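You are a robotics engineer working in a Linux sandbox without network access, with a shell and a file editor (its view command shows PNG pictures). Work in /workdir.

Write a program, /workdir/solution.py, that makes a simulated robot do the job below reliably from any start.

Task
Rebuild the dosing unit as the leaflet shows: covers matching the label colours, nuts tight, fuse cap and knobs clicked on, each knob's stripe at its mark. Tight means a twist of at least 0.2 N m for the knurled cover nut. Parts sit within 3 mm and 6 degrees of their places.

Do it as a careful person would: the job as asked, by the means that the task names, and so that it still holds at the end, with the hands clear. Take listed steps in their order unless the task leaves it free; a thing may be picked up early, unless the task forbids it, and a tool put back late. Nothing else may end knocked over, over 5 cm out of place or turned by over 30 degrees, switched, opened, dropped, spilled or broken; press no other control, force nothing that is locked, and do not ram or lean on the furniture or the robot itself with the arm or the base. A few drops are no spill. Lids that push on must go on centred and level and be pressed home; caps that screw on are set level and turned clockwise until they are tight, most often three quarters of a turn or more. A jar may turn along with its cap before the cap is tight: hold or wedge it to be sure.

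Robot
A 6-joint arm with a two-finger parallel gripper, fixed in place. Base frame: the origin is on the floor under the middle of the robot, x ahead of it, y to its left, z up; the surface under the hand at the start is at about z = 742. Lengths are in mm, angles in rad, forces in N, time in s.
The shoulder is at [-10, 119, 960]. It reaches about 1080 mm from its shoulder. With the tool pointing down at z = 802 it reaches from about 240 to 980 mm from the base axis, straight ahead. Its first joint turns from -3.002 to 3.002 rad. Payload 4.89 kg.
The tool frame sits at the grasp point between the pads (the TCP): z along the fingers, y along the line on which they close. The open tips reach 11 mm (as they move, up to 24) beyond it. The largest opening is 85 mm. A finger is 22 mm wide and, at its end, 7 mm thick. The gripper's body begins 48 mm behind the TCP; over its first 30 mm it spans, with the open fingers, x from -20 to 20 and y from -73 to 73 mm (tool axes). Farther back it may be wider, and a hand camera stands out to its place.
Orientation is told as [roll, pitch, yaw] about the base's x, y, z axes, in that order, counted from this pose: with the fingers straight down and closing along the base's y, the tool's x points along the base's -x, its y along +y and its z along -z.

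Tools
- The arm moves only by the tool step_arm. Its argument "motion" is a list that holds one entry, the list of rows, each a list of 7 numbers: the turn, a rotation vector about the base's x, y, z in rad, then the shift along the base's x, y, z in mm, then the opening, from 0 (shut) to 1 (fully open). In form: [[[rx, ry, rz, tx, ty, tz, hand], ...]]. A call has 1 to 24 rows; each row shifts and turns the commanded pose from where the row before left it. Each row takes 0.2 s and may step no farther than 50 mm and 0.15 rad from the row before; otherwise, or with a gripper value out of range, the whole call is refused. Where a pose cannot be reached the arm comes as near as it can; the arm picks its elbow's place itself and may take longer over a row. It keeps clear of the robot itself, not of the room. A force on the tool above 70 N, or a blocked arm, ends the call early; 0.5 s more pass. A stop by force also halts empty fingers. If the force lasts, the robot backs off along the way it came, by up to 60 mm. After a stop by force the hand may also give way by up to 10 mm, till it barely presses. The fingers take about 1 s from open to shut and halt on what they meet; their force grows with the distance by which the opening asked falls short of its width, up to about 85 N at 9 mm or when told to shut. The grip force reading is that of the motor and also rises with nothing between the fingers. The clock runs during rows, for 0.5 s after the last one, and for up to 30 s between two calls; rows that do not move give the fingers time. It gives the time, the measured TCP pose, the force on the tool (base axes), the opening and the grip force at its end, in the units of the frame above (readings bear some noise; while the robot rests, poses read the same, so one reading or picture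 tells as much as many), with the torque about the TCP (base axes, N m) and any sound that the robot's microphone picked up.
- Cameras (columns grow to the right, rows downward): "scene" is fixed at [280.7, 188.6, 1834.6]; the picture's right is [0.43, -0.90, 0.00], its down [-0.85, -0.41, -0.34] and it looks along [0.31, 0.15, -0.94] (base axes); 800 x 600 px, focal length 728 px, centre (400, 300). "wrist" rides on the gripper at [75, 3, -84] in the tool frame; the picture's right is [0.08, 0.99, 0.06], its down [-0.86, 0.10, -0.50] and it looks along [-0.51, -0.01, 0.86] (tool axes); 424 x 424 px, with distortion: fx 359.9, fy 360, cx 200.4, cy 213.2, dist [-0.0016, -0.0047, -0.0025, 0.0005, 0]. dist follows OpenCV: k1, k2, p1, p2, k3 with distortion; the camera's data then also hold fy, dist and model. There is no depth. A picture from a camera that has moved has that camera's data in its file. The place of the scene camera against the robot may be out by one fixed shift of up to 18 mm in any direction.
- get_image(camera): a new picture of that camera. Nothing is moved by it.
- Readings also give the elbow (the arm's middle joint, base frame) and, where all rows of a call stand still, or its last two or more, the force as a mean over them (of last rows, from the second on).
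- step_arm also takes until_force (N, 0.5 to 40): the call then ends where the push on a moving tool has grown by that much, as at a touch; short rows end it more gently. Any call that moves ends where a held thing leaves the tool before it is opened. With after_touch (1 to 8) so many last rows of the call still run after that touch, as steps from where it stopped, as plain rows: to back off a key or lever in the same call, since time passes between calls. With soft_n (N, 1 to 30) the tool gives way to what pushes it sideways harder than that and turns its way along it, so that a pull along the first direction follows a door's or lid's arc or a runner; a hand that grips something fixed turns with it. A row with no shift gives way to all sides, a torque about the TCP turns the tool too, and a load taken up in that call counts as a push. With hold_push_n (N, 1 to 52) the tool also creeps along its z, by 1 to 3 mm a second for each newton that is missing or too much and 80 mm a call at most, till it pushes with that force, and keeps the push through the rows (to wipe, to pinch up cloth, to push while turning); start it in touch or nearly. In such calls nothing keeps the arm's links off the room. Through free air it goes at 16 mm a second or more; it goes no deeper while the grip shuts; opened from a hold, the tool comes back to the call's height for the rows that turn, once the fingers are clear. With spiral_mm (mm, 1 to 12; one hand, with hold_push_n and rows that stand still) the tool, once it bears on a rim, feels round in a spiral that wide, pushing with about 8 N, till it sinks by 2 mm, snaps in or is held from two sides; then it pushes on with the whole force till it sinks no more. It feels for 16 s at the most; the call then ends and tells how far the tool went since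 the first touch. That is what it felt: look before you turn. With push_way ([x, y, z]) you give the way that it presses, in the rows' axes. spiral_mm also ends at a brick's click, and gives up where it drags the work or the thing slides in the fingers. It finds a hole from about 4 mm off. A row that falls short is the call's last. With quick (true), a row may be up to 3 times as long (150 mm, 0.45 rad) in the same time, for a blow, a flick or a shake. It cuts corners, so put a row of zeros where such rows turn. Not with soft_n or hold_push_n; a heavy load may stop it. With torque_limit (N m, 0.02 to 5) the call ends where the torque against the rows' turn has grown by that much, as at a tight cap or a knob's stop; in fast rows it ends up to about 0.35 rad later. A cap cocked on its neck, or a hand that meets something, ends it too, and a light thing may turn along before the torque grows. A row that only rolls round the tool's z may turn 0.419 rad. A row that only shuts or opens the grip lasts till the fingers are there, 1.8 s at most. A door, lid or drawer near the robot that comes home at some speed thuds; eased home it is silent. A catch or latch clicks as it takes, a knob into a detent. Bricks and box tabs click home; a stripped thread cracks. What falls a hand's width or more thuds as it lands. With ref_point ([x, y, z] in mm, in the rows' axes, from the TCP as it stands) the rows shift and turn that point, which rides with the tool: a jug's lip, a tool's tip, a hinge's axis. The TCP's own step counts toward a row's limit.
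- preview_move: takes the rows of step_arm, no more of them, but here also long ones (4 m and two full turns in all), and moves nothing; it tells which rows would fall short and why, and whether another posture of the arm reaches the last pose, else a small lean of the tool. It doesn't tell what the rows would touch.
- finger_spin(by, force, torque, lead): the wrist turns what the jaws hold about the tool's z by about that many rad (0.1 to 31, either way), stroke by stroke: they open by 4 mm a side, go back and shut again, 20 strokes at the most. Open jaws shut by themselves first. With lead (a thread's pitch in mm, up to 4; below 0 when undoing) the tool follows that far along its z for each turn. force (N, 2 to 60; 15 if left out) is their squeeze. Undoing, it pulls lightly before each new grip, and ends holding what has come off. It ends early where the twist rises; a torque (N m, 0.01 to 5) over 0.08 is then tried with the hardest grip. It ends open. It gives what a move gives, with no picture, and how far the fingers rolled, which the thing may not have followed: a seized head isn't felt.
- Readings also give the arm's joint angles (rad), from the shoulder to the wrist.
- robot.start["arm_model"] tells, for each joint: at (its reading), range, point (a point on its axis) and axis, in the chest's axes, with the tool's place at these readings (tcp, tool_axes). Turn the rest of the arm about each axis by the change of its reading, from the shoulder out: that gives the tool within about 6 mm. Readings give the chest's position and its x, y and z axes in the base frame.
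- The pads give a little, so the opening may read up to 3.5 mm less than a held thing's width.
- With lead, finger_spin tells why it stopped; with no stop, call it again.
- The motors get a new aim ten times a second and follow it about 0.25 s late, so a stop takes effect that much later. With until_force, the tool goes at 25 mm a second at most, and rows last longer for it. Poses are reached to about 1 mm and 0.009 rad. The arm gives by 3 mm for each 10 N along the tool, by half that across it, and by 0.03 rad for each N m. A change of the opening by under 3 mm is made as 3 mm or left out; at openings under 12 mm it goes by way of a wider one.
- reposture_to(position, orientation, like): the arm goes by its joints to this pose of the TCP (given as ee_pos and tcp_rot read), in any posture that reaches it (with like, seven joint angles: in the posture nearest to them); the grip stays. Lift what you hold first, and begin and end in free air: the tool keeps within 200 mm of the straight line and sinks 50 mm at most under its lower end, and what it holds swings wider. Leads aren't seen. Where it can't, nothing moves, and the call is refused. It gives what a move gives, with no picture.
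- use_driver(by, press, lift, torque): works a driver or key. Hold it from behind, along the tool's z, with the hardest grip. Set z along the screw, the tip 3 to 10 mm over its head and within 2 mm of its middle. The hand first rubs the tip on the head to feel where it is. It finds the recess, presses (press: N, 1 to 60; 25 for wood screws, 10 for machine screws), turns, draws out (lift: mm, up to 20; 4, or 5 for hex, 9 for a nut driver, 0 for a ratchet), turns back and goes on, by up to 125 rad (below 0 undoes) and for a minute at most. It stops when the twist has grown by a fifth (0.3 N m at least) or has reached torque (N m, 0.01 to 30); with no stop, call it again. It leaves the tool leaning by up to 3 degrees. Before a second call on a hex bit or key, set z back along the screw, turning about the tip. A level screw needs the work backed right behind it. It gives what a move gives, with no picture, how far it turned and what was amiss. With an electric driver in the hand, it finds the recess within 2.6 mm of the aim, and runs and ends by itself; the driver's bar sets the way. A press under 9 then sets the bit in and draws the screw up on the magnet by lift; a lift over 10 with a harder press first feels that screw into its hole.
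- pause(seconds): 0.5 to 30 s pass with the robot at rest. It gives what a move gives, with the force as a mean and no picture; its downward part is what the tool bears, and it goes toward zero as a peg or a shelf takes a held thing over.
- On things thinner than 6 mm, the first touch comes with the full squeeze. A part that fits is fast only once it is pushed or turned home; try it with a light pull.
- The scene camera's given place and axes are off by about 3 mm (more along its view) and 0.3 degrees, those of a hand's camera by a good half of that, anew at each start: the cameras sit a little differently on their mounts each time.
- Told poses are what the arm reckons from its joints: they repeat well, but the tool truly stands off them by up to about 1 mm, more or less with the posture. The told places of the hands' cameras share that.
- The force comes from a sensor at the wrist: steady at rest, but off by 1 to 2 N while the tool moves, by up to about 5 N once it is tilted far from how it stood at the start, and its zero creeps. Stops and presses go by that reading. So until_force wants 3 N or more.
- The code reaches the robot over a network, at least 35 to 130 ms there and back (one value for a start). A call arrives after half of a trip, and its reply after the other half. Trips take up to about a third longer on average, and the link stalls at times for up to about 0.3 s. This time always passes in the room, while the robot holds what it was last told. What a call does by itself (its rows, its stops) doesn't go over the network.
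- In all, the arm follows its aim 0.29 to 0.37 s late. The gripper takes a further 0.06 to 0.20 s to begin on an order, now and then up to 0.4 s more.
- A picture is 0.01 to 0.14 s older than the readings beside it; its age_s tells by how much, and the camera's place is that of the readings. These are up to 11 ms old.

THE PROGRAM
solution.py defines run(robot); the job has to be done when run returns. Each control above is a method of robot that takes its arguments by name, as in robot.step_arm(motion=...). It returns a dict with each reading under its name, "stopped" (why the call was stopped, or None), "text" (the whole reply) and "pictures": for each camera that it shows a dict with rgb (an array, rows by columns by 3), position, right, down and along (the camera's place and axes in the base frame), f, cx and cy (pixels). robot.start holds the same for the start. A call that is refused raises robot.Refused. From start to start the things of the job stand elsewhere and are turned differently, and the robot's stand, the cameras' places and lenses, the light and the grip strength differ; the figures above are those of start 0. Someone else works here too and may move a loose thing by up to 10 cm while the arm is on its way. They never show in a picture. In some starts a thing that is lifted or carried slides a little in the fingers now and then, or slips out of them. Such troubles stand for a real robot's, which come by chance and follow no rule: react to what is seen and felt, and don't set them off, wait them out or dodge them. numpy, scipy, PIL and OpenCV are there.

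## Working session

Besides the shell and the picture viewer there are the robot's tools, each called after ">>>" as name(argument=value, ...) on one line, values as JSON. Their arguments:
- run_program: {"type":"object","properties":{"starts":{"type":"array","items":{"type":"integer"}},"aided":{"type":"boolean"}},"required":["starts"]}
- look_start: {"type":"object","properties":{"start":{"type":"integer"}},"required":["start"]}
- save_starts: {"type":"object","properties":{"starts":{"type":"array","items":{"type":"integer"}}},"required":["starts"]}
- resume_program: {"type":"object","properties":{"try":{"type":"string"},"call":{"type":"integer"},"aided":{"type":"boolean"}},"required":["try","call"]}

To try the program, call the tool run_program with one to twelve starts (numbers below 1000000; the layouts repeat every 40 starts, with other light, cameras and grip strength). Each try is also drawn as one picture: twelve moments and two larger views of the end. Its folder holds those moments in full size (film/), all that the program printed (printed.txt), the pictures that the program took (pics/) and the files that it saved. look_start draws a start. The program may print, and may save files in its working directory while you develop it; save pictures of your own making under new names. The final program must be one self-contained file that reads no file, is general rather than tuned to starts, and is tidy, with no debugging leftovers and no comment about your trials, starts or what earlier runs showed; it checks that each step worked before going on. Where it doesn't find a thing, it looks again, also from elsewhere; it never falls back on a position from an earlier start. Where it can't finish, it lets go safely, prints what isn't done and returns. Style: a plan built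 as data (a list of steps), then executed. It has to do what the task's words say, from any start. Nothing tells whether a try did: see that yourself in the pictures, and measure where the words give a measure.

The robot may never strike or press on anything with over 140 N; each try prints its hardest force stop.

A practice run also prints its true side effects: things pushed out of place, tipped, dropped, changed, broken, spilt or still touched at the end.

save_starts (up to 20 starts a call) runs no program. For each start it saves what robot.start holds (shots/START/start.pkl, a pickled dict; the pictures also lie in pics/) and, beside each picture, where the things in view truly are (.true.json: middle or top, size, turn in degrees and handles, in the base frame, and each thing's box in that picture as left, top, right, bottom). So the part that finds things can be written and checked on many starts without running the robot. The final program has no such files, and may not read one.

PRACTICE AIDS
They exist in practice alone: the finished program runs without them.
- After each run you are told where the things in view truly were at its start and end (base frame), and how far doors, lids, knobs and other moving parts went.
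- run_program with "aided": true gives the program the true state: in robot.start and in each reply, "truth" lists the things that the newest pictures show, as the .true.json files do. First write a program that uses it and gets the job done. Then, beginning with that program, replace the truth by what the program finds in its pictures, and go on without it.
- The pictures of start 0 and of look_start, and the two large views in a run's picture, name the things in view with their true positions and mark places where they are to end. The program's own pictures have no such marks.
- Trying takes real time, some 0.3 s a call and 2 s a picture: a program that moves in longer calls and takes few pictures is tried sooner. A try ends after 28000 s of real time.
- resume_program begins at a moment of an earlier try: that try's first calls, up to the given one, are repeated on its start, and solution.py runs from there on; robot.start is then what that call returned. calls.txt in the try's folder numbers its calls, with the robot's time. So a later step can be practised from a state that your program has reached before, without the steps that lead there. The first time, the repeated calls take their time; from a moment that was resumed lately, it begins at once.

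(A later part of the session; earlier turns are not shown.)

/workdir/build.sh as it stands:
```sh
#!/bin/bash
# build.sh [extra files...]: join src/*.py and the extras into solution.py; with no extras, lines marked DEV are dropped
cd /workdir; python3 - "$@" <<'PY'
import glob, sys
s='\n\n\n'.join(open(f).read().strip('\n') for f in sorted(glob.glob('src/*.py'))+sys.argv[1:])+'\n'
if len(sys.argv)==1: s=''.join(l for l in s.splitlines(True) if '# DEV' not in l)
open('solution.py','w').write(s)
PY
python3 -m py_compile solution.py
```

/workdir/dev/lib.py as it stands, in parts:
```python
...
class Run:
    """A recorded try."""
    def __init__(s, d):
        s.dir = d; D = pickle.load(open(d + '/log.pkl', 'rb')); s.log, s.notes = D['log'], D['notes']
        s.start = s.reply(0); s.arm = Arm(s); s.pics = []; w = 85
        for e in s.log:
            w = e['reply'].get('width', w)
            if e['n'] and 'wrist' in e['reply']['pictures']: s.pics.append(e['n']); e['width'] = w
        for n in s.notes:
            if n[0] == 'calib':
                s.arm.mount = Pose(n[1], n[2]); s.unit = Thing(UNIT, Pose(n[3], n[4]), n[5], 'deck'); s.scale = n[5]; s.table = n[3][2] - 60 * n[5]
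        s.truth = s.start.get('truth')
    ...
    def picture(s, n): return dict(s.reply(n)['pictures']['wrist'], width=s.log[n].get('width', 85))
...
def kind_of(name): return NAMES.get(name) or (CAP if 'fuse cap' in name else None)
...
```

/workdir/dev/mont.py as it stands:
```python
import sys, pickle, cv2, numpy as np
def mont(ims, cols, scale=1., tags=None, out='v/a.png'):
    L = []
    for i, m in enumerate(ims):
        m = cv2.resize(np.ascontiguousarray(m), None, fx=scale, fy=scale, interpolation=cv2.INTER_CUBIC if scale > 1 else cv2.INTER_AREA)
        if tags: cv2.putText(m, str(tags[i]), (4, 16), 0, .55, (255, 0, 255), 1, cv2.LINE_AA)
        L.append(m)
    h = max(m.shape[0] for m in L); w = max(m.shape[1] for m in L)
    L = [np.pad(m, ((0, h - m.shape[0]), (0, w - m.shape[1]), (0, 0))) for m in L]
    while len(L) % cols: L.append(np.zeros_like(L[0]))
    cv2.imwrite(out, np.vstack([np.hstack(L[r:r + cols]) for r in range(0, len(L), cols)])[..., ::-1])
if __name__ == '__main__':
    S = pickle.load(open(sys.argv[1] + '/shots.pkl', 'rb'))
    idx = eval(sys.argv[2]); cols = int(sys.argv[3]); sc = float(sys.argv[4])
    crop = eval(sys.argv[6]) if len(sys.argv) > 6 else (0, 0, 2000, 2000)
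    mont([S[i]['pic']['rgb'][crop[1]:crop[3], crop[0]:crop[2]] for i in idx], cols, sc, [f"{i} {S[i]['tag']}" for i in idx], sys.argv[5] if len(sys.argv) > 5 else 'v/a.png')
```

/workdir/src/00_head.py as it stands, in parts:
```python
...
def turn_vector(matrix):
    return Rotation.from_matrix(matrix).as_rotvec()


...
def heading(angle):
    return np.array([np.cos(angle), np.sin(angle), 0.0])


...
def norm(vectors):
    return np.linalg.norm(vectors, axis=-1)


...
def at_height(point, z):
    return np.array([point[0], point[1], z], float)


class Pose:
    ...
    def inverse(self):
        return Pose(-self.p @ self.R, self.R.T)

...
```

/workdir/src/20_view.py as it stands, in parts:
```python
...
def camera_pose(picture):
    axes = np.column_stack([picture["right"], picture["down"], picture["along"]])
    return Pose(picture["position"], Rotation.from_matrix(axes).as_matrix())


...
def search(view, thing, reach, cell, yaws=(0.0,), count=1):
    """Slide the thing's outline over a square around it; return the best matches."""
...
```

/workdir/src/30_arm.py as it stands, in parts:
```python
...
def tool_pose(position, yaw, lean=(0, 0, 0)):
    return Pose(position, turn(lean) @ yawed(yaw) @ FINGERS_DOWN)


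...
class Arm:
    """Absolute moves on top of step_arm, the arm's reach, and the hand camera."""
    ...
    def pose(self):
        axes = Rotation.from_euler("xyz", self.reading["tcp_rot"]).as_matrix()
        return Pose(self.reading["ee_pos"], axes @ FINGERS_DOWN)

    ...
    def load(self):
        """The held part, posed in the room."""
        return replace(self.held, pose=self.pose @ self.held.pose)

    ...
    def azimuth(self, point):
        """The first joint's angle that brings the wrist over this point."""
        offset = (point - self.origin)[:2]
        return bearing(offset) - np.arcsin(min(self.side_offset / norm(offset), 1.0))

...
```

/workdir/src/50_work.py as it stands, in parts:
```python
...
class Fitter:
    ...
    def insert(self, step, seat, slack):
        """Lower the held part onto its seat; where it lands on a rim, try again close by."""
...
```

View /workdir/v/a.png

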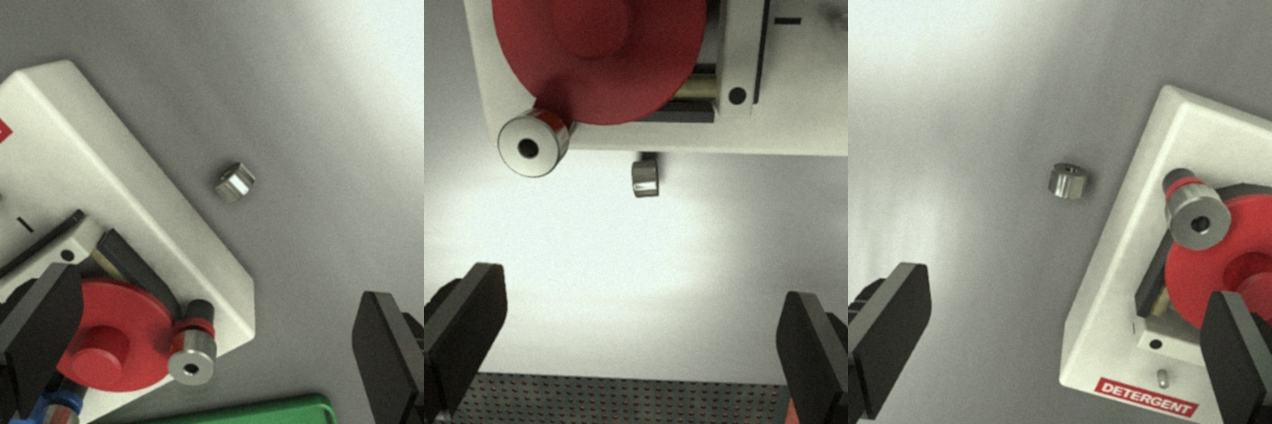

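```bash
cd /workdir; awk '/^===== hub/{c++} c==3' runs/020_start1017/printed.txt | grep -v "^  #" | head -14 | cut -c1-160; echo; awk '/^===== hub/{c++} c==2' runs/020_start1018/printed.txt | grep -v "^  #" | head -14 | cut -c1-160;  python3 - <<'E'
import sys; sys.path.insert(0,'dev')
from lib import *
ims=[]
for d,pos,a in (('1017',(721,322),250),('1018',(717,-87),165),('1019',(685,472),319)):
  r=Run('runs/020_start'+d)
  print(d,r.unit.pose.p, np.degrees(r.unit.pose.yaw), r.table, r.scale)
  seen=[]
  for e in r.log:
    for t in e['reply'].get('truth') or []:
      if 'hub' in t['name'] and norm(np.subtract(t['centre'][:2],pos))<150:
        k=(*np.round(t['centre']).astype(int).tolist(),t['tilt'])
        if not any(norm(np.subtract(k,s))<6 for s in seen): seen.append(k); print('  ',e['n'],k)
  P=np.array([*pos,r.table+10]); c=[]
  for n in r.pics:
    if n<a: continue
    v=r.log[n]['reply']['pictures']['wrist']; cam=camera_pose(v); q=cam.inverse()(P)
    if q[2]>0 and abs(q[0]/q[2])<.4 and -.5<q[1]/q[2]<.15: c.append(n)
  print(c[:10])
  ims+=[r.picture(n)['rgb'][...,::-1] for n in c[:2]]
cv2.imwrite('v/a.png',np.vstack([np.hstack(ims[::2]),np.hstack(ims[1::2])]))
E
```

```text
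===== hub [96. 30.  0.]
locate hub 0.54 [730.73 331.32 748.66] None
locate hub 0.5 [199.84  14.85 744.66] None
solution.py:1152: RuntimeWarning: Mean of empty slice.
  return self.beyond(part.middle)[0] < 25 or self.plain[ring].mean() > 0.55
numpy/_core/_methods.py:144: RuntimeWarning: invalid value encoun
  ret = ret.dtype.type(ret / rcount)
hub of the right pump: the arm was stopped (out of reach)
SETBACK the arm was stopped (out of reach)
locate hub 0.42 [368.61 245.75 744.66] None
hub of the right pump: the arm was stopped (out of reach)
SETBACK the arm was stopped (out of reach)
locate hub 0.51 [723.1  333.03 748.66] None
locate hub 0.43 [369.71 257.21 744.66] None

===== hub [ 0. 30.  0.]
locate hub 0.69 [690.94 573.11 746.05] (0.76, array([691.64, 572.84, 746.05]), 0)
examined 24 0.83 [691.41 572.89 746.05] 0
grasp 36.0 lean 0.0 cost 0.0 gaps [48.4, 48.4]
pregrasp 0.8 [0.16 0.19 0.  ] 0.3
hub of the middle pump: the arm was stopped (DROP 2/14)
SETBACK the arm was stopped (DROP 2/14)
LOST at [680.89 492.57 858.85]
locate hub 1.0 [680.39 492.3  742.05] None
locate hub 0.55 [693.27 630.02 755.89] None
locate hub 0.52 [699.9  654.25 755.89] None
locate hub 0.52 [700.25 654.16 755.89] None
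locate hub 0.53 [699.57 654.12 755.89] None
locate hub 0.49 [698.87 655.86 755.89] None
1017 [681.42  11.06 788.07] 176.45073136035444 730.9853442771877 0.9514209697280439
   0 (854, 256, 748, 0)
   0 (734, 432, 748, 0)
   224 (721, 322, 753, 52)
[273, 275, 336, 384, 417, 419, 436, 484, 521, 533]
1018 [644.78 194.3  799.83] 161.20310336108966 742.048038786508 0.9630409968742121
   0 (728, -226, 759, 0)
   127 (712, -86, 764, 90)
   1040 (714, -84, 764, 72)
[185, 295, 338, 380, 428, 482, 522, 762, 858, 860]
1019 [670.83 175.59 791.8 ] 174.18602139043156 736.2819352726051 0.9253314631146871
   0 (747, 397, 752, 0)
   0 (655, 553, 752, 0)
   195 (686, 511, 752, 0)
   238 (685, 472, 752, 139)
[326, 328, 330, 333, 337, 339, 342, 345, 347, 350]
```

View /workdir/v/a.png

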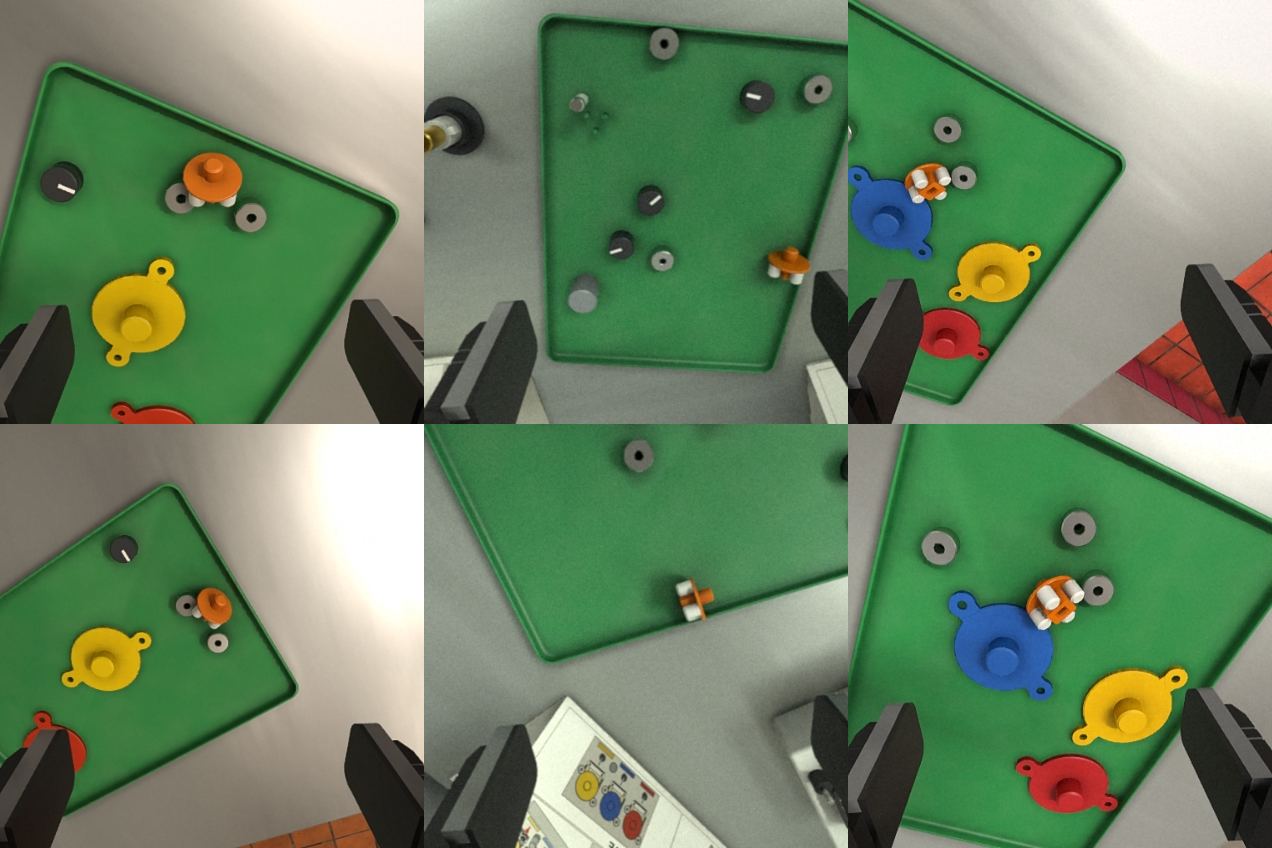

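```bash
cd /workdir; python3 - <<'E'
import sys,re; sys.path.insert(0,'dev')
from lib import *
G=[]
for d in sorted(glob.glob('runs/01[2-8]*')):
    try: log=pickle.load(open(d+'/log.pkl','rb'))['log']
    except Exception: continue
    J=np.array([e['reply']['joint angles'][0] for e in log if 'joint angles' in e['reply'] and e.get('who') and 'pick' in e['who']])
    K=np.array([e['reply']['joint angles'][0] for e in log if 'joint angles' in e['reply']])
    g=[tuple(map(float,m)) for m in re.findall(r'grasp (\S+) lean (\S+) .* gaps \[(\S+), (\S+)\]',open(d+'/printed.txt').read())]
    if len(J) and g: print(d[5:8],d[-4:],J.min(),J.max(),'|',K.min(),K.max(),'|',min(g),min(g,key=lambda x:x[2]))
E
awk '/^===== knob/{c++} c==3' runs/020_start1019/printed.txt | grep -v "^  #.*look" | head -24 | cut -c1-200;  awk '/^===== hub/{c++} c==1' runs/020_start1018/printed.txt | grep -v "^  #.*look" | head -24 | cut -c1-260 | tail -16
```

```text
018 1004 -0.218 1.019 | -0.222 1.019 | (24.9, 0.0, 50.0, 1.4) (36.0, 0.0, 14.7, 14.7)
018 1006 -0.293 0.796 | -0.302 0.796 | (19.3, 0.0, 50.0, -1.0) (32.6, 0.0, 18.7, 11.5)
018 1007 -0.613 0.574 | -0.874 0.574 | (19.0, 0.0, 2.3, 1.4) (19.0, 0.0, 2.3, 1.4)
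018 1008 -0.819 0.654 | -0.82 0.654 | (18.4, 0.0, 50.0, -1.0) (31.4, 0.0, 19.3, 19.3)
018 1009 -0.592 0.86 | -0.597 0.86 | (-24.9, 0.0, -3.8, -5.1) (-19.6, 0.0, -3.8, -3.8)
018 1011 -0.23 1.028 | -0.325 1.045 | (15.9, 0.0, 35.5, -1.0) (35.9, 0.0, 10.0, 10.0)
018 1012 -0.541 0.696 | -0.541 0.696 | (15.1, 0.0, 50.0, -1.9) (22.1, 0.0, 4.6, 2.7)
018 1013 -0.585 0.761 | -0.585 0.771 | (32.1, 0.0, 30.6, 9.4) (32.6, 0.0, 7.5, 6.6)
018 1014 -0.049 1.398 | -0.122 1.407 | (24.1, 0.0, 40.9, 1.4) (33.1, 0.0, 10.5, 10.5)
018 1015 -0.628 0.553 | -0.819 0.581 | (26.9, 0.0, 50.0, 1.0) (34.0, 0.0, 9.4, 7.5)
018 1016 -0.19 0.983 | -1.129 1.578 | (19.3, 0.0, 50.0, -1.0) (32.3, 0.0, 9.7, 8.9)
018 1037 -0.466 1.129 | -0.632 1.129 | (-135.2, 0.7, 50.0, -3.8) (26.9, 0.0, 6.8, 5.5)
===== knob [ 96. -58.   0.]
locate knob 0.89 [ 706.48 -297.17  747.34] (0.88, array([ 706.7 , -296.73,  747.34]), 90)
examined 32 0.82 [ 706.86 -296.77  747.34] 90
locate knob 0.82 [ 706.86 -296.77  747.34] (0.89, array([ 706.52, -296.75,  747.34]), 90)
examined 33 0.75 [ 706.69 -296.81  747.34] 90
grasp -94.8 lean 0.54 cost 0.0 gaps [-3.8, -3.8]
  #2727 pick/fly 9  t10028.7 [751.4, -284.9, 801.7] [-0.004, -0.534, -2.882] F[0.5, -0.6, 0.4] Mz-0.09 w50.1/0.1 
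  #2728 restand/pick get_image
pregrasp 0.71 [ 0.39 -0.06  0.  ] 0.8
  #2729 restand/pick 4  t10030.4 [743.7, -286.9, 788.3] [-0.003, -0.532, -2.873] F[0.6, -0.5, 0.6] Mz-0.09 w30.8/0.0 
  #2730 restand/pick 6 {'until_force': 8} t10032.6 [730.3, -290.9, 767.5] [0.003, -0.538, -2.876] F[0.5, -0.3, 2.0] Mz-0.05 w30.8/0.1 {'stopped in row 6': 'TOUCH'}
knob of the right pump: the fingers met something beside the knob
SETBACK the fingers met something beside the knob
  #2731 perform/recover 5  t10034.3 [731.0, -289.8, 806.9] [0.005, -0.536, -2.878] F[0.9, -0.2, -0.3] Mz-0.1 w30.8/0.1 
locate knob 0.75 [ 706.69 -296.81  747.34] (0.87, array([ 706.5 , -297.04,  747.34]), 90)
examined 32 0.77 [ 706.73 -296.85  747.34] 90
locate knob 0.77 [ 706.73 -296.85  747.34] (0.88, array([ 706.39, -296.98,  747.34]), 90)
examined 31 0.74 [ 706.56 -296.88  747.34] 90
grasp -94.2 lean 0.54 cost 0.0 gaps [-3.7, -3.8]
  #2749 pick/fly 9  t10114.8 [751.4, -285.5, 802.6] [0.002, -0.541, -2.878] F[0.7, -0.6, 0.7] Mz-0.1 w50.1/0.0 
  #2750 restand/pick get_image
pregrasp 0.72 [0.55 0.13 0.  ] 0.8
  #2751 restand/pick 4  t10116.5 [743.7, -286.3, 787.7] [0.002, -0.539, -2.87] F[0.5, -0.7, 0.6] Mz-0.1 w30.8/0.2 
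  #2752 restand/pick 6 {'until_force': 8} t10118.8 [730.1, -290.9, 767.4] [-0.005, -0.527, -2.866] F[0.7, -0.4, 1.5] Mz-0.08 w30.8/0.0 {'stopped in row 6': 'TOUCH'}
  #126 pick/grip 1  t389.1 [728.1, -226.4, 786.1] [-0.002, 0.002, 0.152] F[-0.3, 0.2, 0.6] Mz0.0 w11.6/32.6 
  #127 line_up/fly 8  t391.6 [725.3, -24.1, 898.2] [-0.007, 0.0, -0.115] F[-0.3, -0.3, 0.2] Mz0.0 w21.3/0.2 {'heard': 'thud'}
hub of the left pump: the arm was stopped (DROP 5/13)
SETBACK the arm was stopped (DROP 5/13)
  #128 recover/grip 1  t392.9 [725.3, -24.3, 898.2] [-0.007, 0.0, -0.114] F[-0.4, -0.4, 0.1] Mz0.0 w0.0/25.6 
LOST at [725.07 -24.56 858.15]
  #129 perform/recover 5  t394.8 [725.0, -24.3, 938.3] [-0.007, 0.0, -0.114] F[-0.5, 0.6, 0.3] Mz-0.01 w0.0/25.2 
locate hub 1.0 [725.28 -24.47 742.05] None
locate hub 0.74 [718.05 396.2  746.05] (0.69, array([718.22, 396.23, 746.05]), 0)
examined 22 0.74 [718.22 396.24 746.05] 0
grasp 36.0 lean 0.0 cost 0.0 gaps [50.0, 50.0]
  #141 pick/fly 17  t462.1 [718.0, 395.3, 830.3] [0.003, 0.002, 0.213] F[-1.0, 0.0, 0.1] Mz0.02 w50.4/0.0 
  #142 take/pick get_image
pregrasp 0.83 [ 0.14 -0.18  0.  ] -16.2
  #143 take/pick 5  t464.0 [718.1, 396.3, 814.4] [-0.004, -0.002, -0.06] F[-0.2, 0.4, 1.0] Mz0.02 w20.3/0.0 
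  #144 take/pick 6 {'until_force': 8} t465.9 [718.6, 396.5, 786.6] [-0.003, -0.002, -0.068] F[0.0, -0.1, 0.2] Mz0.01 w20.3/0.1 
```

```bash
cd /workdir; cp -r src old/src4; cat > dev/probe.py <<'E'
import re
def run(robot):
    arm = Arm(robot)
    for z in (780, 900, 1020):
        for radius in (300, 350, 420, 500, 650, 800):
            out = []
            for way in (1, -1):
                bs = 0.6 + way * np.r_[0, 0.4, 0.7 + np.arange(22) * (0.06 if way > 0 else 0.1)]
                path = [arm.pose] + [tool_pose(at_height(arm.origin + radius * heading(b), z), b) for b in bs]
                rows = [np.r_[turn_vector(b.R @ a.R.T), b.p - a.p, 1].round(6).tolist() for a, b in zip(path, path[1:])]
                t = robot.preview_move(motion=[rows])["text"]
                m = re.search(r"row (\d+)", t)
                if z == 780 and radius == 300: print(t[:400])
                k = int(m.group(1)) if m else 24
                out.append((k, round(bs[k - 1], 2), round(arm.azimuth(path[k].p), 2)))
            print(z, radius, *[f"{k} b{b} az{a} |" for k, b, a in out])
E
./build.sh dev/probe.py; python3 - <<'E'
import sys,re; sys.path.insert(0,'dev')
from lib import *
out=[]
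for d in glob.glob('shots/*'):
    for f in glob.glob(d+'/pics/*scene.true.json'):
        T=json.load(open(f)); T=T if isinstance(T,list) else T.get('things',T)
        P=np.array([t.get('centre') or t.get('top') for t in T if kind_of(t['name'])])-[60,0,0]
        r=norm(P[:,:2]); az=np.arctan2(P[:,1],P[:,0])-np.arcsin(134/r)
        out.append((round(az.max(),2),round(r[az.argmax()]),round(az.min(),2),round(r.min()),d[6:]))
print(sorted(out)[-8:]); print(sorted(out,key=lambda o:o[2])[:3]); print(sorted(out,key=lambda o:o[3])[:5])
E
```

```text
[(1.03, 863, -0.3, 435, '5'), (1.03, 900, -0.23, 508, '11'), (1.04, 793, -0.32, 436, '24'), (1.04, 793, -0.32, 436, '64'), (1.04, 793, -0.18, 527, '104'), (1.07, 831, -0.48, 405, '3'), (1.11, 928, -0.22, 453, '27'), (1.4, 692, 0.1, 499, '14')]
[(0.97, 855, -1.25, 211, '277'), (0.5, 796, -0.94, 359, '10'), (0.43, 771, -0.85, 430, '23')]
[(0.97, 855, -1.25, 211, '277'), (0.61, 925, -0.49, 333, '28'), (0.97, 855, -0.68, 335, '77'), (0.97, 855, -0.69, 340, '157'), (0.97, 855, -0.76, 343, '117')]
```

>>> run_program(starts=[1014], aided=true)

```text
start 1014: the program ran to its end; ended at 5 s after 36 calls; force stops 0; side effects: none; picture: runs/021_start1014/film.png
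truly, at the start (base frame, mm): white dosing unit middle [391.0, 487.0, 789.0], turned -11.0 degrees; cream squeeze tube middle [89.0, 783.0, 758.0], turned -142.0 degrees; orange roller hub middle [239.0, 701.0, 761.0], turned -4.0 degrees; red pump cover middle [704.0, 425.0, 759.0], turned -62.0 degrees; cream squeeze tube middle [105.0, 885.0, 758.0], turned 53.0 degrees; orange roller hub middle [46.0, 692.0, 761.0], turned -39.0 degrees; blue pump cover middle [254.0, 821.0, 758.0], turned 64.0 degrees; cream squeeze tube middle [608.0, 363.0, 759.0], turned 22.0 degrees; orange roller hub middle [758.0, 356.0, 761.0], turned -84.0 degrees; yellow pump cover middle [166.0, 717.0, 758.0], turned 89.0 degrees; ceramic fuse middle [720.0, 201.0, 767.0], turned -119.0 degrees; knurled cover nut middle [75.0, 661.0, 754.0], turned -136.0 degrees; knurled cover nut middle [140.0, 632.0, 754.0], turned 85.0 degrees; black speed knob middle [709.0, 339.0, 756.0], turned -62.0 degrees; knurled cover nut middle [214.0, 629.0, 754.0], turned -13.0 degrees; knurled cover nut middle [519.0, 197.0, 751.0], turned 9.0 degrees
truly, at the end (base frame, mm): white dosing unit middle [391.0, 487.0, 789.0], turned -11.0 degrees; cream squeeze tube middle [89.0, 783.0, 758.0], turned -142.0 degrees; orange roller hub middle [239.0, 701.0, 761.0], turned -4.0 degrees; red pump cover middle [704.0, 425.0, 759.0], turned -62.0 degrees; cream squeeze tube middle [105.0, 885.0, 758.0], turned 53.0 degrees; orange roller hub middle [46.0, 692.0, 761.0], turned -39.0 degrees; blue pump cover middle [254.0, 821.0, 758.0], turned 64.0 degrees; cream squeeze tube middle [608.0, 363.0, 759.0], turned 22.0 degrees; orange roller hub middle [758.0, 356.0, 761.0], turned -84.0 degrees; yellow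 pump cover middle [166.0, 717.0, 758.0], turned 89.0 degrees; ceramic fuse middle [720.0, 201.0, 767.0], turned -119.0 degrees; knurled cover nut middle [75.0, 661.0, 754.0], turned -136.0 degrees; knurled cover nut middle [140.0, 632.0, 754.0], turned 85.0 degrees; black speed knob middle [709.0, 339.0, 756.0], turned -62.0 degrees; knurled cover nut middle [214.0, 629.0, 754.0], turned -13.0 degrees; knurled cover nut middle [519.0, 197.0, 751.0], turned 9.0 degrees
every row is in reach
would fall short: row 18, 19, 20, 21, 22, 23, 24 (row 18: the arm would meet the robot's body; short by 32.0 mm and 0.105 rad; no clear posture reaches the last pose from here)
780 300 24 b2.56 az2.1 | 18 b-1.6 az-2.06 |
780 350 24 b2.56 az2.17 | 17 b-1.5 az-1.89 |
780 420 24 b2.56 az2.24 | 19 b-1.7 az-2.02 |
780 500 23 b2.5 az2.23 | 19 b-1.7 az-1.97 |
780 650 22 b2.44 az2.23 | 20 b-1.8 az-2.01 |
780 800 21 b2.38 az2.21 | 24 b-2.2 az-2.37 |
900 300 3 b1.3 az0.84 | 17 b-1.5 az-1.96 |
900 350 12 b1.84 az1.45 | 17 b-1.5 az-1.89 |
900 420 20 b2.32 az2.0 | 18 b-1.6 az-1.92 |
900 500 23 b2.5 az2.23 | 20 b-1.8 az-2.07 |
900 650 22 b2.44 az2.23 | 20 b-1.8 az-2.01 |
900 800 21 b2.38 az2.21 | 22 b-2.0 az-2.17 |
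1020 300 2 b1.0 az0.54 | 17 b-1.5 az-1.96 |
1020 350 3 b1.3 az0.91 | 17 b-1.5 az-1.89 |
1020 420 13 b1.9 az1.58 | 18 b-1.6 az-1.92 |
1020 500 21 b2.38 az2.11 | 20 b-1.8 az-2.07 |
1020 650 22 b2.44 az2.23 | 19 b-1.7 az-1.91 |
1020 800 21 b2.38 az2.21 | 22 b-2.0 az-2.17 |
```

```bash
cd /workdir; cat src/20_view.py; cat dev/ed.py; grep -n "posture" dev/*.py | cut -c1-60
```

```text
# ------------------------------------------------------------------------------ pictures

def tip_reach(width):
    """How far the finger tips reach beyond the TCP at this opening."""
    return np.sqrt(57.5 ** 2 - (width / 2 - 5.5) ** 2) - 33.0


def hand_boxes(width):
    """The gripper as boxes in the tool frame."""
    tip, half = tip_reach(width), width / 2
    finger = [box(-11, 11, half, half + 7.5, tip - 38, tip),
              box(-7.5, 7.5, half + 7, half + 14.5, tip - 38, tip - 8),
              box(-14, 14, half + 1, half + 33, tip - 60, tip - 39),
              box(-19.5, 19.5, half + 1, half + 16, tip - 75, tip - 41),
              box(-14, 14, half + 1, min(half + 46, 74), tip - 78, tip - 58)]
    return finger + [part * [1, -1, 1] for part in finger] + [box(-20, 20, -73, 73, -90, -50),
                                                              box(-40, 40, -45, 45, -240, -70)]


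def camera_pose(picture):
    axes = np.column_stack([picture["right"], picture["down"], picture["along"]])
    return Pose(picture["position"], Rotation.from_matrix(axes).as_matrix())


def sample(image, pixels, mode=cv2.INTER_LINEAR):
    """The image's values at an (a, b, 2) array of pixel places; zero outside it."""
    return cv2.remap(image, pixels.astype(np.float32), None, mode)


def fill_hull(image, pixels, value):
    hull = cv2.convexHull(np.round(np.clip(pixels, -4e3, 4e3) * 16).astype(np.int32))
    cv2.fillConvexPoly(image, hull, value, cv2.LINE_8, 4)


class View:
    """An undistorted picture, its camera's pose and a mask of the pixels that show the room."""

    def __init__(self, picture, camera, tool=None, width=None):
        self.camera, self.tool = camera, tool
        self.focal = np.array([picture["f"], picture.get("fy", picture["f"])])
        self.centre = np.array([picture["cx"], picture["cy"]])
        self.rgb = np.asarray(picture["rgb"], np.float32)
        self.free = np.ones(self.rgb.shape[:2], np.uint8)
        if "dist" in picture:
            K = np.array([[self.focal[0], 0, self.centre[0]], [0, self.focal[1], self.centre[1]],
                          [0, 0, 1]])
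            grid = cv2.initUndistortRectifyMap(K, np.asarray(picture["dist"], float), None, K,
                                               self.free.shape[::-1], cv2.CV_32FC2)[0]
            self.rgb = sample(self.rgb, grid, cv2.INTER_CUBIC)
            self.free = sample(self.free, grid, cv2.INTER_NEAREST)
        if tool is not None:
            for points in hand_boxes(width):
                fill_hull(self.free, self.project(tool(points)), 0)
        self.free = cv2.erode(self.free, np.ones((7, 7), np.uint8), borderValue=0)
        self.rgb = cv2.GaussianBlur(self.rgb, (0, 0), 0.6)
        self.slope = norm(np.dstack(np.gradient(cv2.GaussianBlur(self.rgb, (0, 0), 0.8), axis=(0, 1))))

    def project(self, points, camera=None):
        camera = camera or self.camera
        local = (points - camera.p) @ camera.R
        return local[..., :2] / np.maximum(local[..., 2:], 5.0) * self.focal + self.centre

    def cast(self, pixels, z):
        """Where the rays through these pixels meet the level plane at height z."""
        flat = (np.asarray(pixels, float) - self.centre) / self.focal
        rays = flat @ self.camera.R[:, :2].T + self.camera.R[:, 2]
        return self.camera.p + rays * (z - self.camera.p[2]) / rays[..., 2:]

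    def distance(self, z):
        return norm(self.cast(self.centre, z) - self.camera.p)

    def shows(self, points):
        pixels = self.project(np.atleast_2d(points))[None]
        return sample(self.free, pixels, cv2.INTER_NEAREST)[0] > 0

    def without(self, points):
        """A copy in which what these points enclose is masked out."""
        view = copy(self)
        view.free = self.free.copy()
        points = points[(points - self.camera.p) @ self.camera.R[:, 2] > 20]
        if len(points):
            fill_hull(view.free, self.project(points), 0)
        return view

    def colours(self, points):
        return sample(self.rgb, self.project(np.atleast_2d(points))[None])[0]


# ------------------------------------------------------------------------- outline fitting

@dataclass
class Outline:
    """Sample points on the visible edges of a shape in one view."""
    ends: np.ndarray        # the two model corners between which each sample lies
    share: np.ndarray       # how far along from the first to the second
    normals: np.ndarray     # outward, in the picture
    lengths: np.ndarray     # px of edge that each sample counts for
    inner: np.ndarray       # paint on either side
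    outer: np.ndarray

    def points(self, shape):
        a, b = shape.points[self.ends[:, 0]], shape.points[self.ends[:, 1]]
        return a + (b - a) * self.share[:, None]


def trace(view, thing):
    """Draw the thing back to front and return its visible edges between different paints."""
    shape = thing.shape
    pixels = view.project(thing.at(shape.points))
    eye = thing.pose.inverse()(view.camera.p) / thing.scale
    nearness = -norm(shape.middles[:, :2] - eye[:2])
    order = np.lexsort((nearness, shape.thick, -abs(shape.bases - eye[2])))
    layers = np.zeros(np.multiply(view.free.shape, 3), np.uint8)
    ends, ranks = [], []
    for rank, index in enumerate(order, 1):
        first, last = shape.starts[index:index + 2]
        fill_hull(layers, pixels[first:last] * 3, rank)
        hull = first + cv2.convexHull(np.float32(pixels[first:last]), returnPoints=False)[:, 0]
        ends.append(np.c_[hull, np.roll(hull, -1)])
        ranks.append(np.full(len(hull), rank))
    ends, ranks = np.vstack(ends), np.concatenate(ranks)
    spans = pixels[ends[:, 1]] - pixels[ends[:, 0]]
    counts = np.clip(np.ceil(norm(spans) / 4), 1, 80).astype(int)
    edge = np.repeat(np.arange(len(ends)), counts)
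    share = (np.arange(len(edge)) - (np.cumsum(counts) - counts)[edge] + 0.5) / counts[edge]
    places = pixels[ends[edge, 0]] + spans[edge] * share[:, None]
    normals = unit_vector(spans[edge][:, ::-1] * [1, -1])
    sides = places[:, None] + normals[:, None] * np.array([-0.8, 1.2])[:, None]
    seen = sample(layers, sides * 3, cv2.INTER_NEAREST)
    paint = np.r_[PAINT_NAMES.index(thing.ground), shape.paints[order]]
    own, outer = paint[ranks[edge]], paint[seen[:, 1]]
    keep = ((paint[seen[:, 0]] == own) & (outer != own) & (seen[:, 1] < ranks[edge])
            & sample(view.free, sides, cv2.INTER_NEAREST).all(1))
    mirrored = (own == PAINT_NAMES.index("chrome")) & (seen[:, 1] == 0)
    lengths = (norm(spans) / counts)[edge] * np.where(mirrored, 0.3, 1.0)
    return Outline(*(x[keep] for x in (ends[edge], share, normals, lengths, own, outer)))


def find_edges(view, outline, places, span):
    """Search along each normal; return the offset (px) and the strength of the best edge."""
    steps = np.arange(-span - 1.0, span + 1.01, 0.5)
    line = places[:, None] + outline.normals[:, None] * steps[:, None]
    along = outline.normals[:, None, ::-1] * [1, -1]
    profile = sum(sample(view.rgb, line + along * k) for k in (-1.2, 0, 1.2)) / 3
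    fall = profile[:, :-2] - profile[:, 2:]
    inner, outer = PAINT_COLOURS[outline.inner], PAINT_COLOURS[outline.outer]
    known = inner.any(1) & outer.any(1) & (norm(inner - outer) > 60)
    response = np.where(known[:, None], np.einsum("nkc,nc->nk", fall, unit_vector(inner - outer)),
                        norm(fall))
    before, here, after = response[:, :-2], response[:, 1:-1], response[:, 2:]
    peak = (here >= before) & (here > after) & (here > 0)
    peak &= sample(view.free, line[:, 2:-2], cv2.INTER_NEAREST) > 0
    best = np.argmax(peak * here * np.exp(-0.5 * (steps[2:-2] / span) ** 2), axis=1)
    a, b, c, found = (x[np.arange(len(best)), best] for x in (before, here, after, peak))
    between = 0.25 * (a - c) / np.minimum(a - 2 * b + c, -1e-6)
    return steps[2:-2][best] + between * found, b * found


def freedom(shift=(0, 0, 0), spin=(0, 0, 0), scale=0.0, mount=0.0, frame=np.eye(3)):
    """How far a fit may move a thing along a frame's axes, resize it and correct the camera's mount."""
    sizes = np.r_[shift, spin, scale, mount * np.array([3, 3, 3, 0.005, 0.005, 0.005])]
    return (sizes[:, None] * block_diag(frame.T, frame.T, np.eye(7)))[sizes > 0]


ON_FLOOR = freedom((8, 8, 0), (0, 0, 0.2))
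ANY_POSE = freedom((8, 8, 8), (0.2, 0.2, 0.2))
WIDE = (8, 6, 4, 3, 2, 1.5)


def adjusted(thing, step):
    """The thing and the mount correction that a vector like those of freedom() stands for."""
    moved = replace(thing, pose=thing.pose.nudged(step), scale=thing.scale + step[6])
    return moved, Pose().nudged(step[7:])


def fit(views, thing, axes=ON_FLOOR, spans=(4, 3, 2, 1.5)):
    """Pull the thing's outline onto the pictures' edges, searching ever less far (px).

    Returns the fitted thing and the correction of the camera's mount.
    """
    x = np.zeros(len(axes))
    score = 0.0
    for span in spans:
        current, mount = adjusted(thing, x @ axes)
        matches, strengths, lengths = [], [], []
        for view in views:
            outline = trace(view, current)
            if len(outline.share):
                points = outline.points(thing.shape)
                places = view.project(current.at(points), view.camera @ mount)
                offsets, strength = find_edges(view, outline, places, span)
                matches.append((view, points, outline.normals,
                                places + outline.normals * offsets[:, None]))
                strengths.append(strength)
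                lengths.append(outline.lengths)
        if not matches:
            return replace(thing, score=0.0), Pose()

        def misses(x):
            moved, mount = adjusted(thing, x @ axes)
            return np.concatenate([
                ((view.project(moved.at(points), view.camera @ mount) - edges) * normals).sum(1)
                for view, points, normals, edges in matches])

        strengths, lengths = np.concatenate(strengths), np.concatenate(lengths)
        miss = misses(x)
        slopes = np.array([(misses(x + step) - miss) / 1e-3 for step in np.eye(len(x)) * 1e-3])
        for _ in range(4 if len(x) else 0):
            weights = lengths * np.minimum(strengths / 15, 1) / (1 + (miss * 3 / span) ** 2) ** 2
            step = -np.linalg.solve(slopes * weights @ slopes.T + 2 * np.eye(len(x)),
                                    slopes * weights @ miss + 2 * x)
            x, miss = x + step, miss + step @ slopes
        hits = np.clip(strengths / 4 - 0.5, 0, 1) * np.exp(-0.5 * (miss / 0.8) ** 2)
        score = hits @ lengths / lengths.sum()
    fitted, mount = adjusted(thing, x @ axes)
    return replace(fitted, score=score), mount


def edge_field(view, grid):
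    """Edge directions on a grid of room points, as doubled angles of length up to 1."""
    pixels = view.project(grid)
    stride = np.median(norm(pixels[1:] - pixels[:-1]))
    rgb = sample(cv2.GaussianBlur(view.rgb, (0, 0), max(0.6 * stride, 0.5)), pixels)
    gy, gx = np.gradient(rgb, axis=(0, 1))
    xx, yy, xy = (gx * gx).sum(2), (gy * gy).sum(2), (gx * gy).sum(2)
    gain = sample(view.free, pixels, cv2.INTER_NEAREST) / (xx + yy + 25)
    return (xx - yy) * gain, 2 * xy * gain


def search(view, thing, reach, cell, yaws=(0.0,), count=1):
    """Slide the thing's outline over a square around it; return the best matches."""
    middle = thing.middle
    size = int(norm((thing.corners - middle)[:, :2]).max() / cell) + 4
    ticks = np.arange(-int(reach / cell) - size, int(reach / cell) + size + 1) * cell
    grid = middle + np.dstack([*np.meshgrid(ticks, ticks), np.zeros((len(ticks),) * 2)])
    fields = edge_field(view, grid)
    depth = 1.5 * cell * norm(view.camera.p - middle) / reach
    best, best_yaw = np.zeros(grid.shape[:2]), np.zeros(grid.shape[:2])
    for yaw in yaws:
        turned = thing.moved(yaw=yaw)
        outline = trace(view, turned)
        if len(outline.share) < 8:
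            continue
        points = turned.at(outline.points(thing.shape))
        places = view.project(points)
        flat = view.cast(places, middle[2])
        along = view.cast(places + outline.normals[:, ::-1] * [1, -1], middle[2]) - flat
        angles = 2 * np.arctan2(along[:, 0], -along[:, 1])
        weights = outline.lengths * np.exp(-((points[:, 2] - middle[2]) / depth) ** 2) + 1e-9
        cells = np.clip(np.round((flat - middle) / cell).astype(int) + size, 0, 2 * size)
        match = 0.0
        for values, wanted in zip(fields, (np.cos(angles), np.sin(angles))):
            kernel = np.zeros((2 * size + 1,) * 2, np.float32)
            np.add.at(kernel, (cells[:, 1], cells[:, 0]), wanted * weights / weights.sum())
            match = match + cv2.filter2D(values, -1, kernel, borderType=cv2.BORDER_CONSTANT)
        best_yaw[match > best] = yaw
        best = np.maximum(best, match)
    best, best_yaw, grid = (x[size:-size, size:-size] for x in (best, best_yaw, grid))
    peaks = np.argwhere((best == ndimage.maximum_filter(best, size // 2 * 2 + 1)) & (best > 0.25))
    peaks = sorted(map(tuple, peaks), key=lambda peak: -best[peak])[:count]
    return [replace(thing.moved(grid[peak] - middle, best_yaw[peak]), score=best[peak])
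            for peak in peaks]


def best_of(things):
    return max(things, key=lambda thing: thing.score, default=None)


def all_turns(fold, step):
    return np.arange(0, 2 * np.pi / fold - 1e-6, np.radians(step)) if fold else np.zeros(1)
def sub(f, a, b):
    f = F(f); s=open(f).read(); assert s.count(a)==1, (f,a,s.count(a)); open(f,'w').write(s.replace(a,b))
def between(f, a, b, new):
    f = F(f); s=open(f).read(); assert s.count(a)==1, (f,a,s.count(a)); i=s.index(a); j=s.index(b,i+1) if b else len(s); open(f,'w').write(s[:i]+new+s[j:])
def F(f):
    import glob
    return glob.glob(f'/workdir/src/{f:02d}_*')[0] if isinstance(f,int) else f
dev/oor.py:12:            try: r=Run(d); a=r.arm; a.reading=
```

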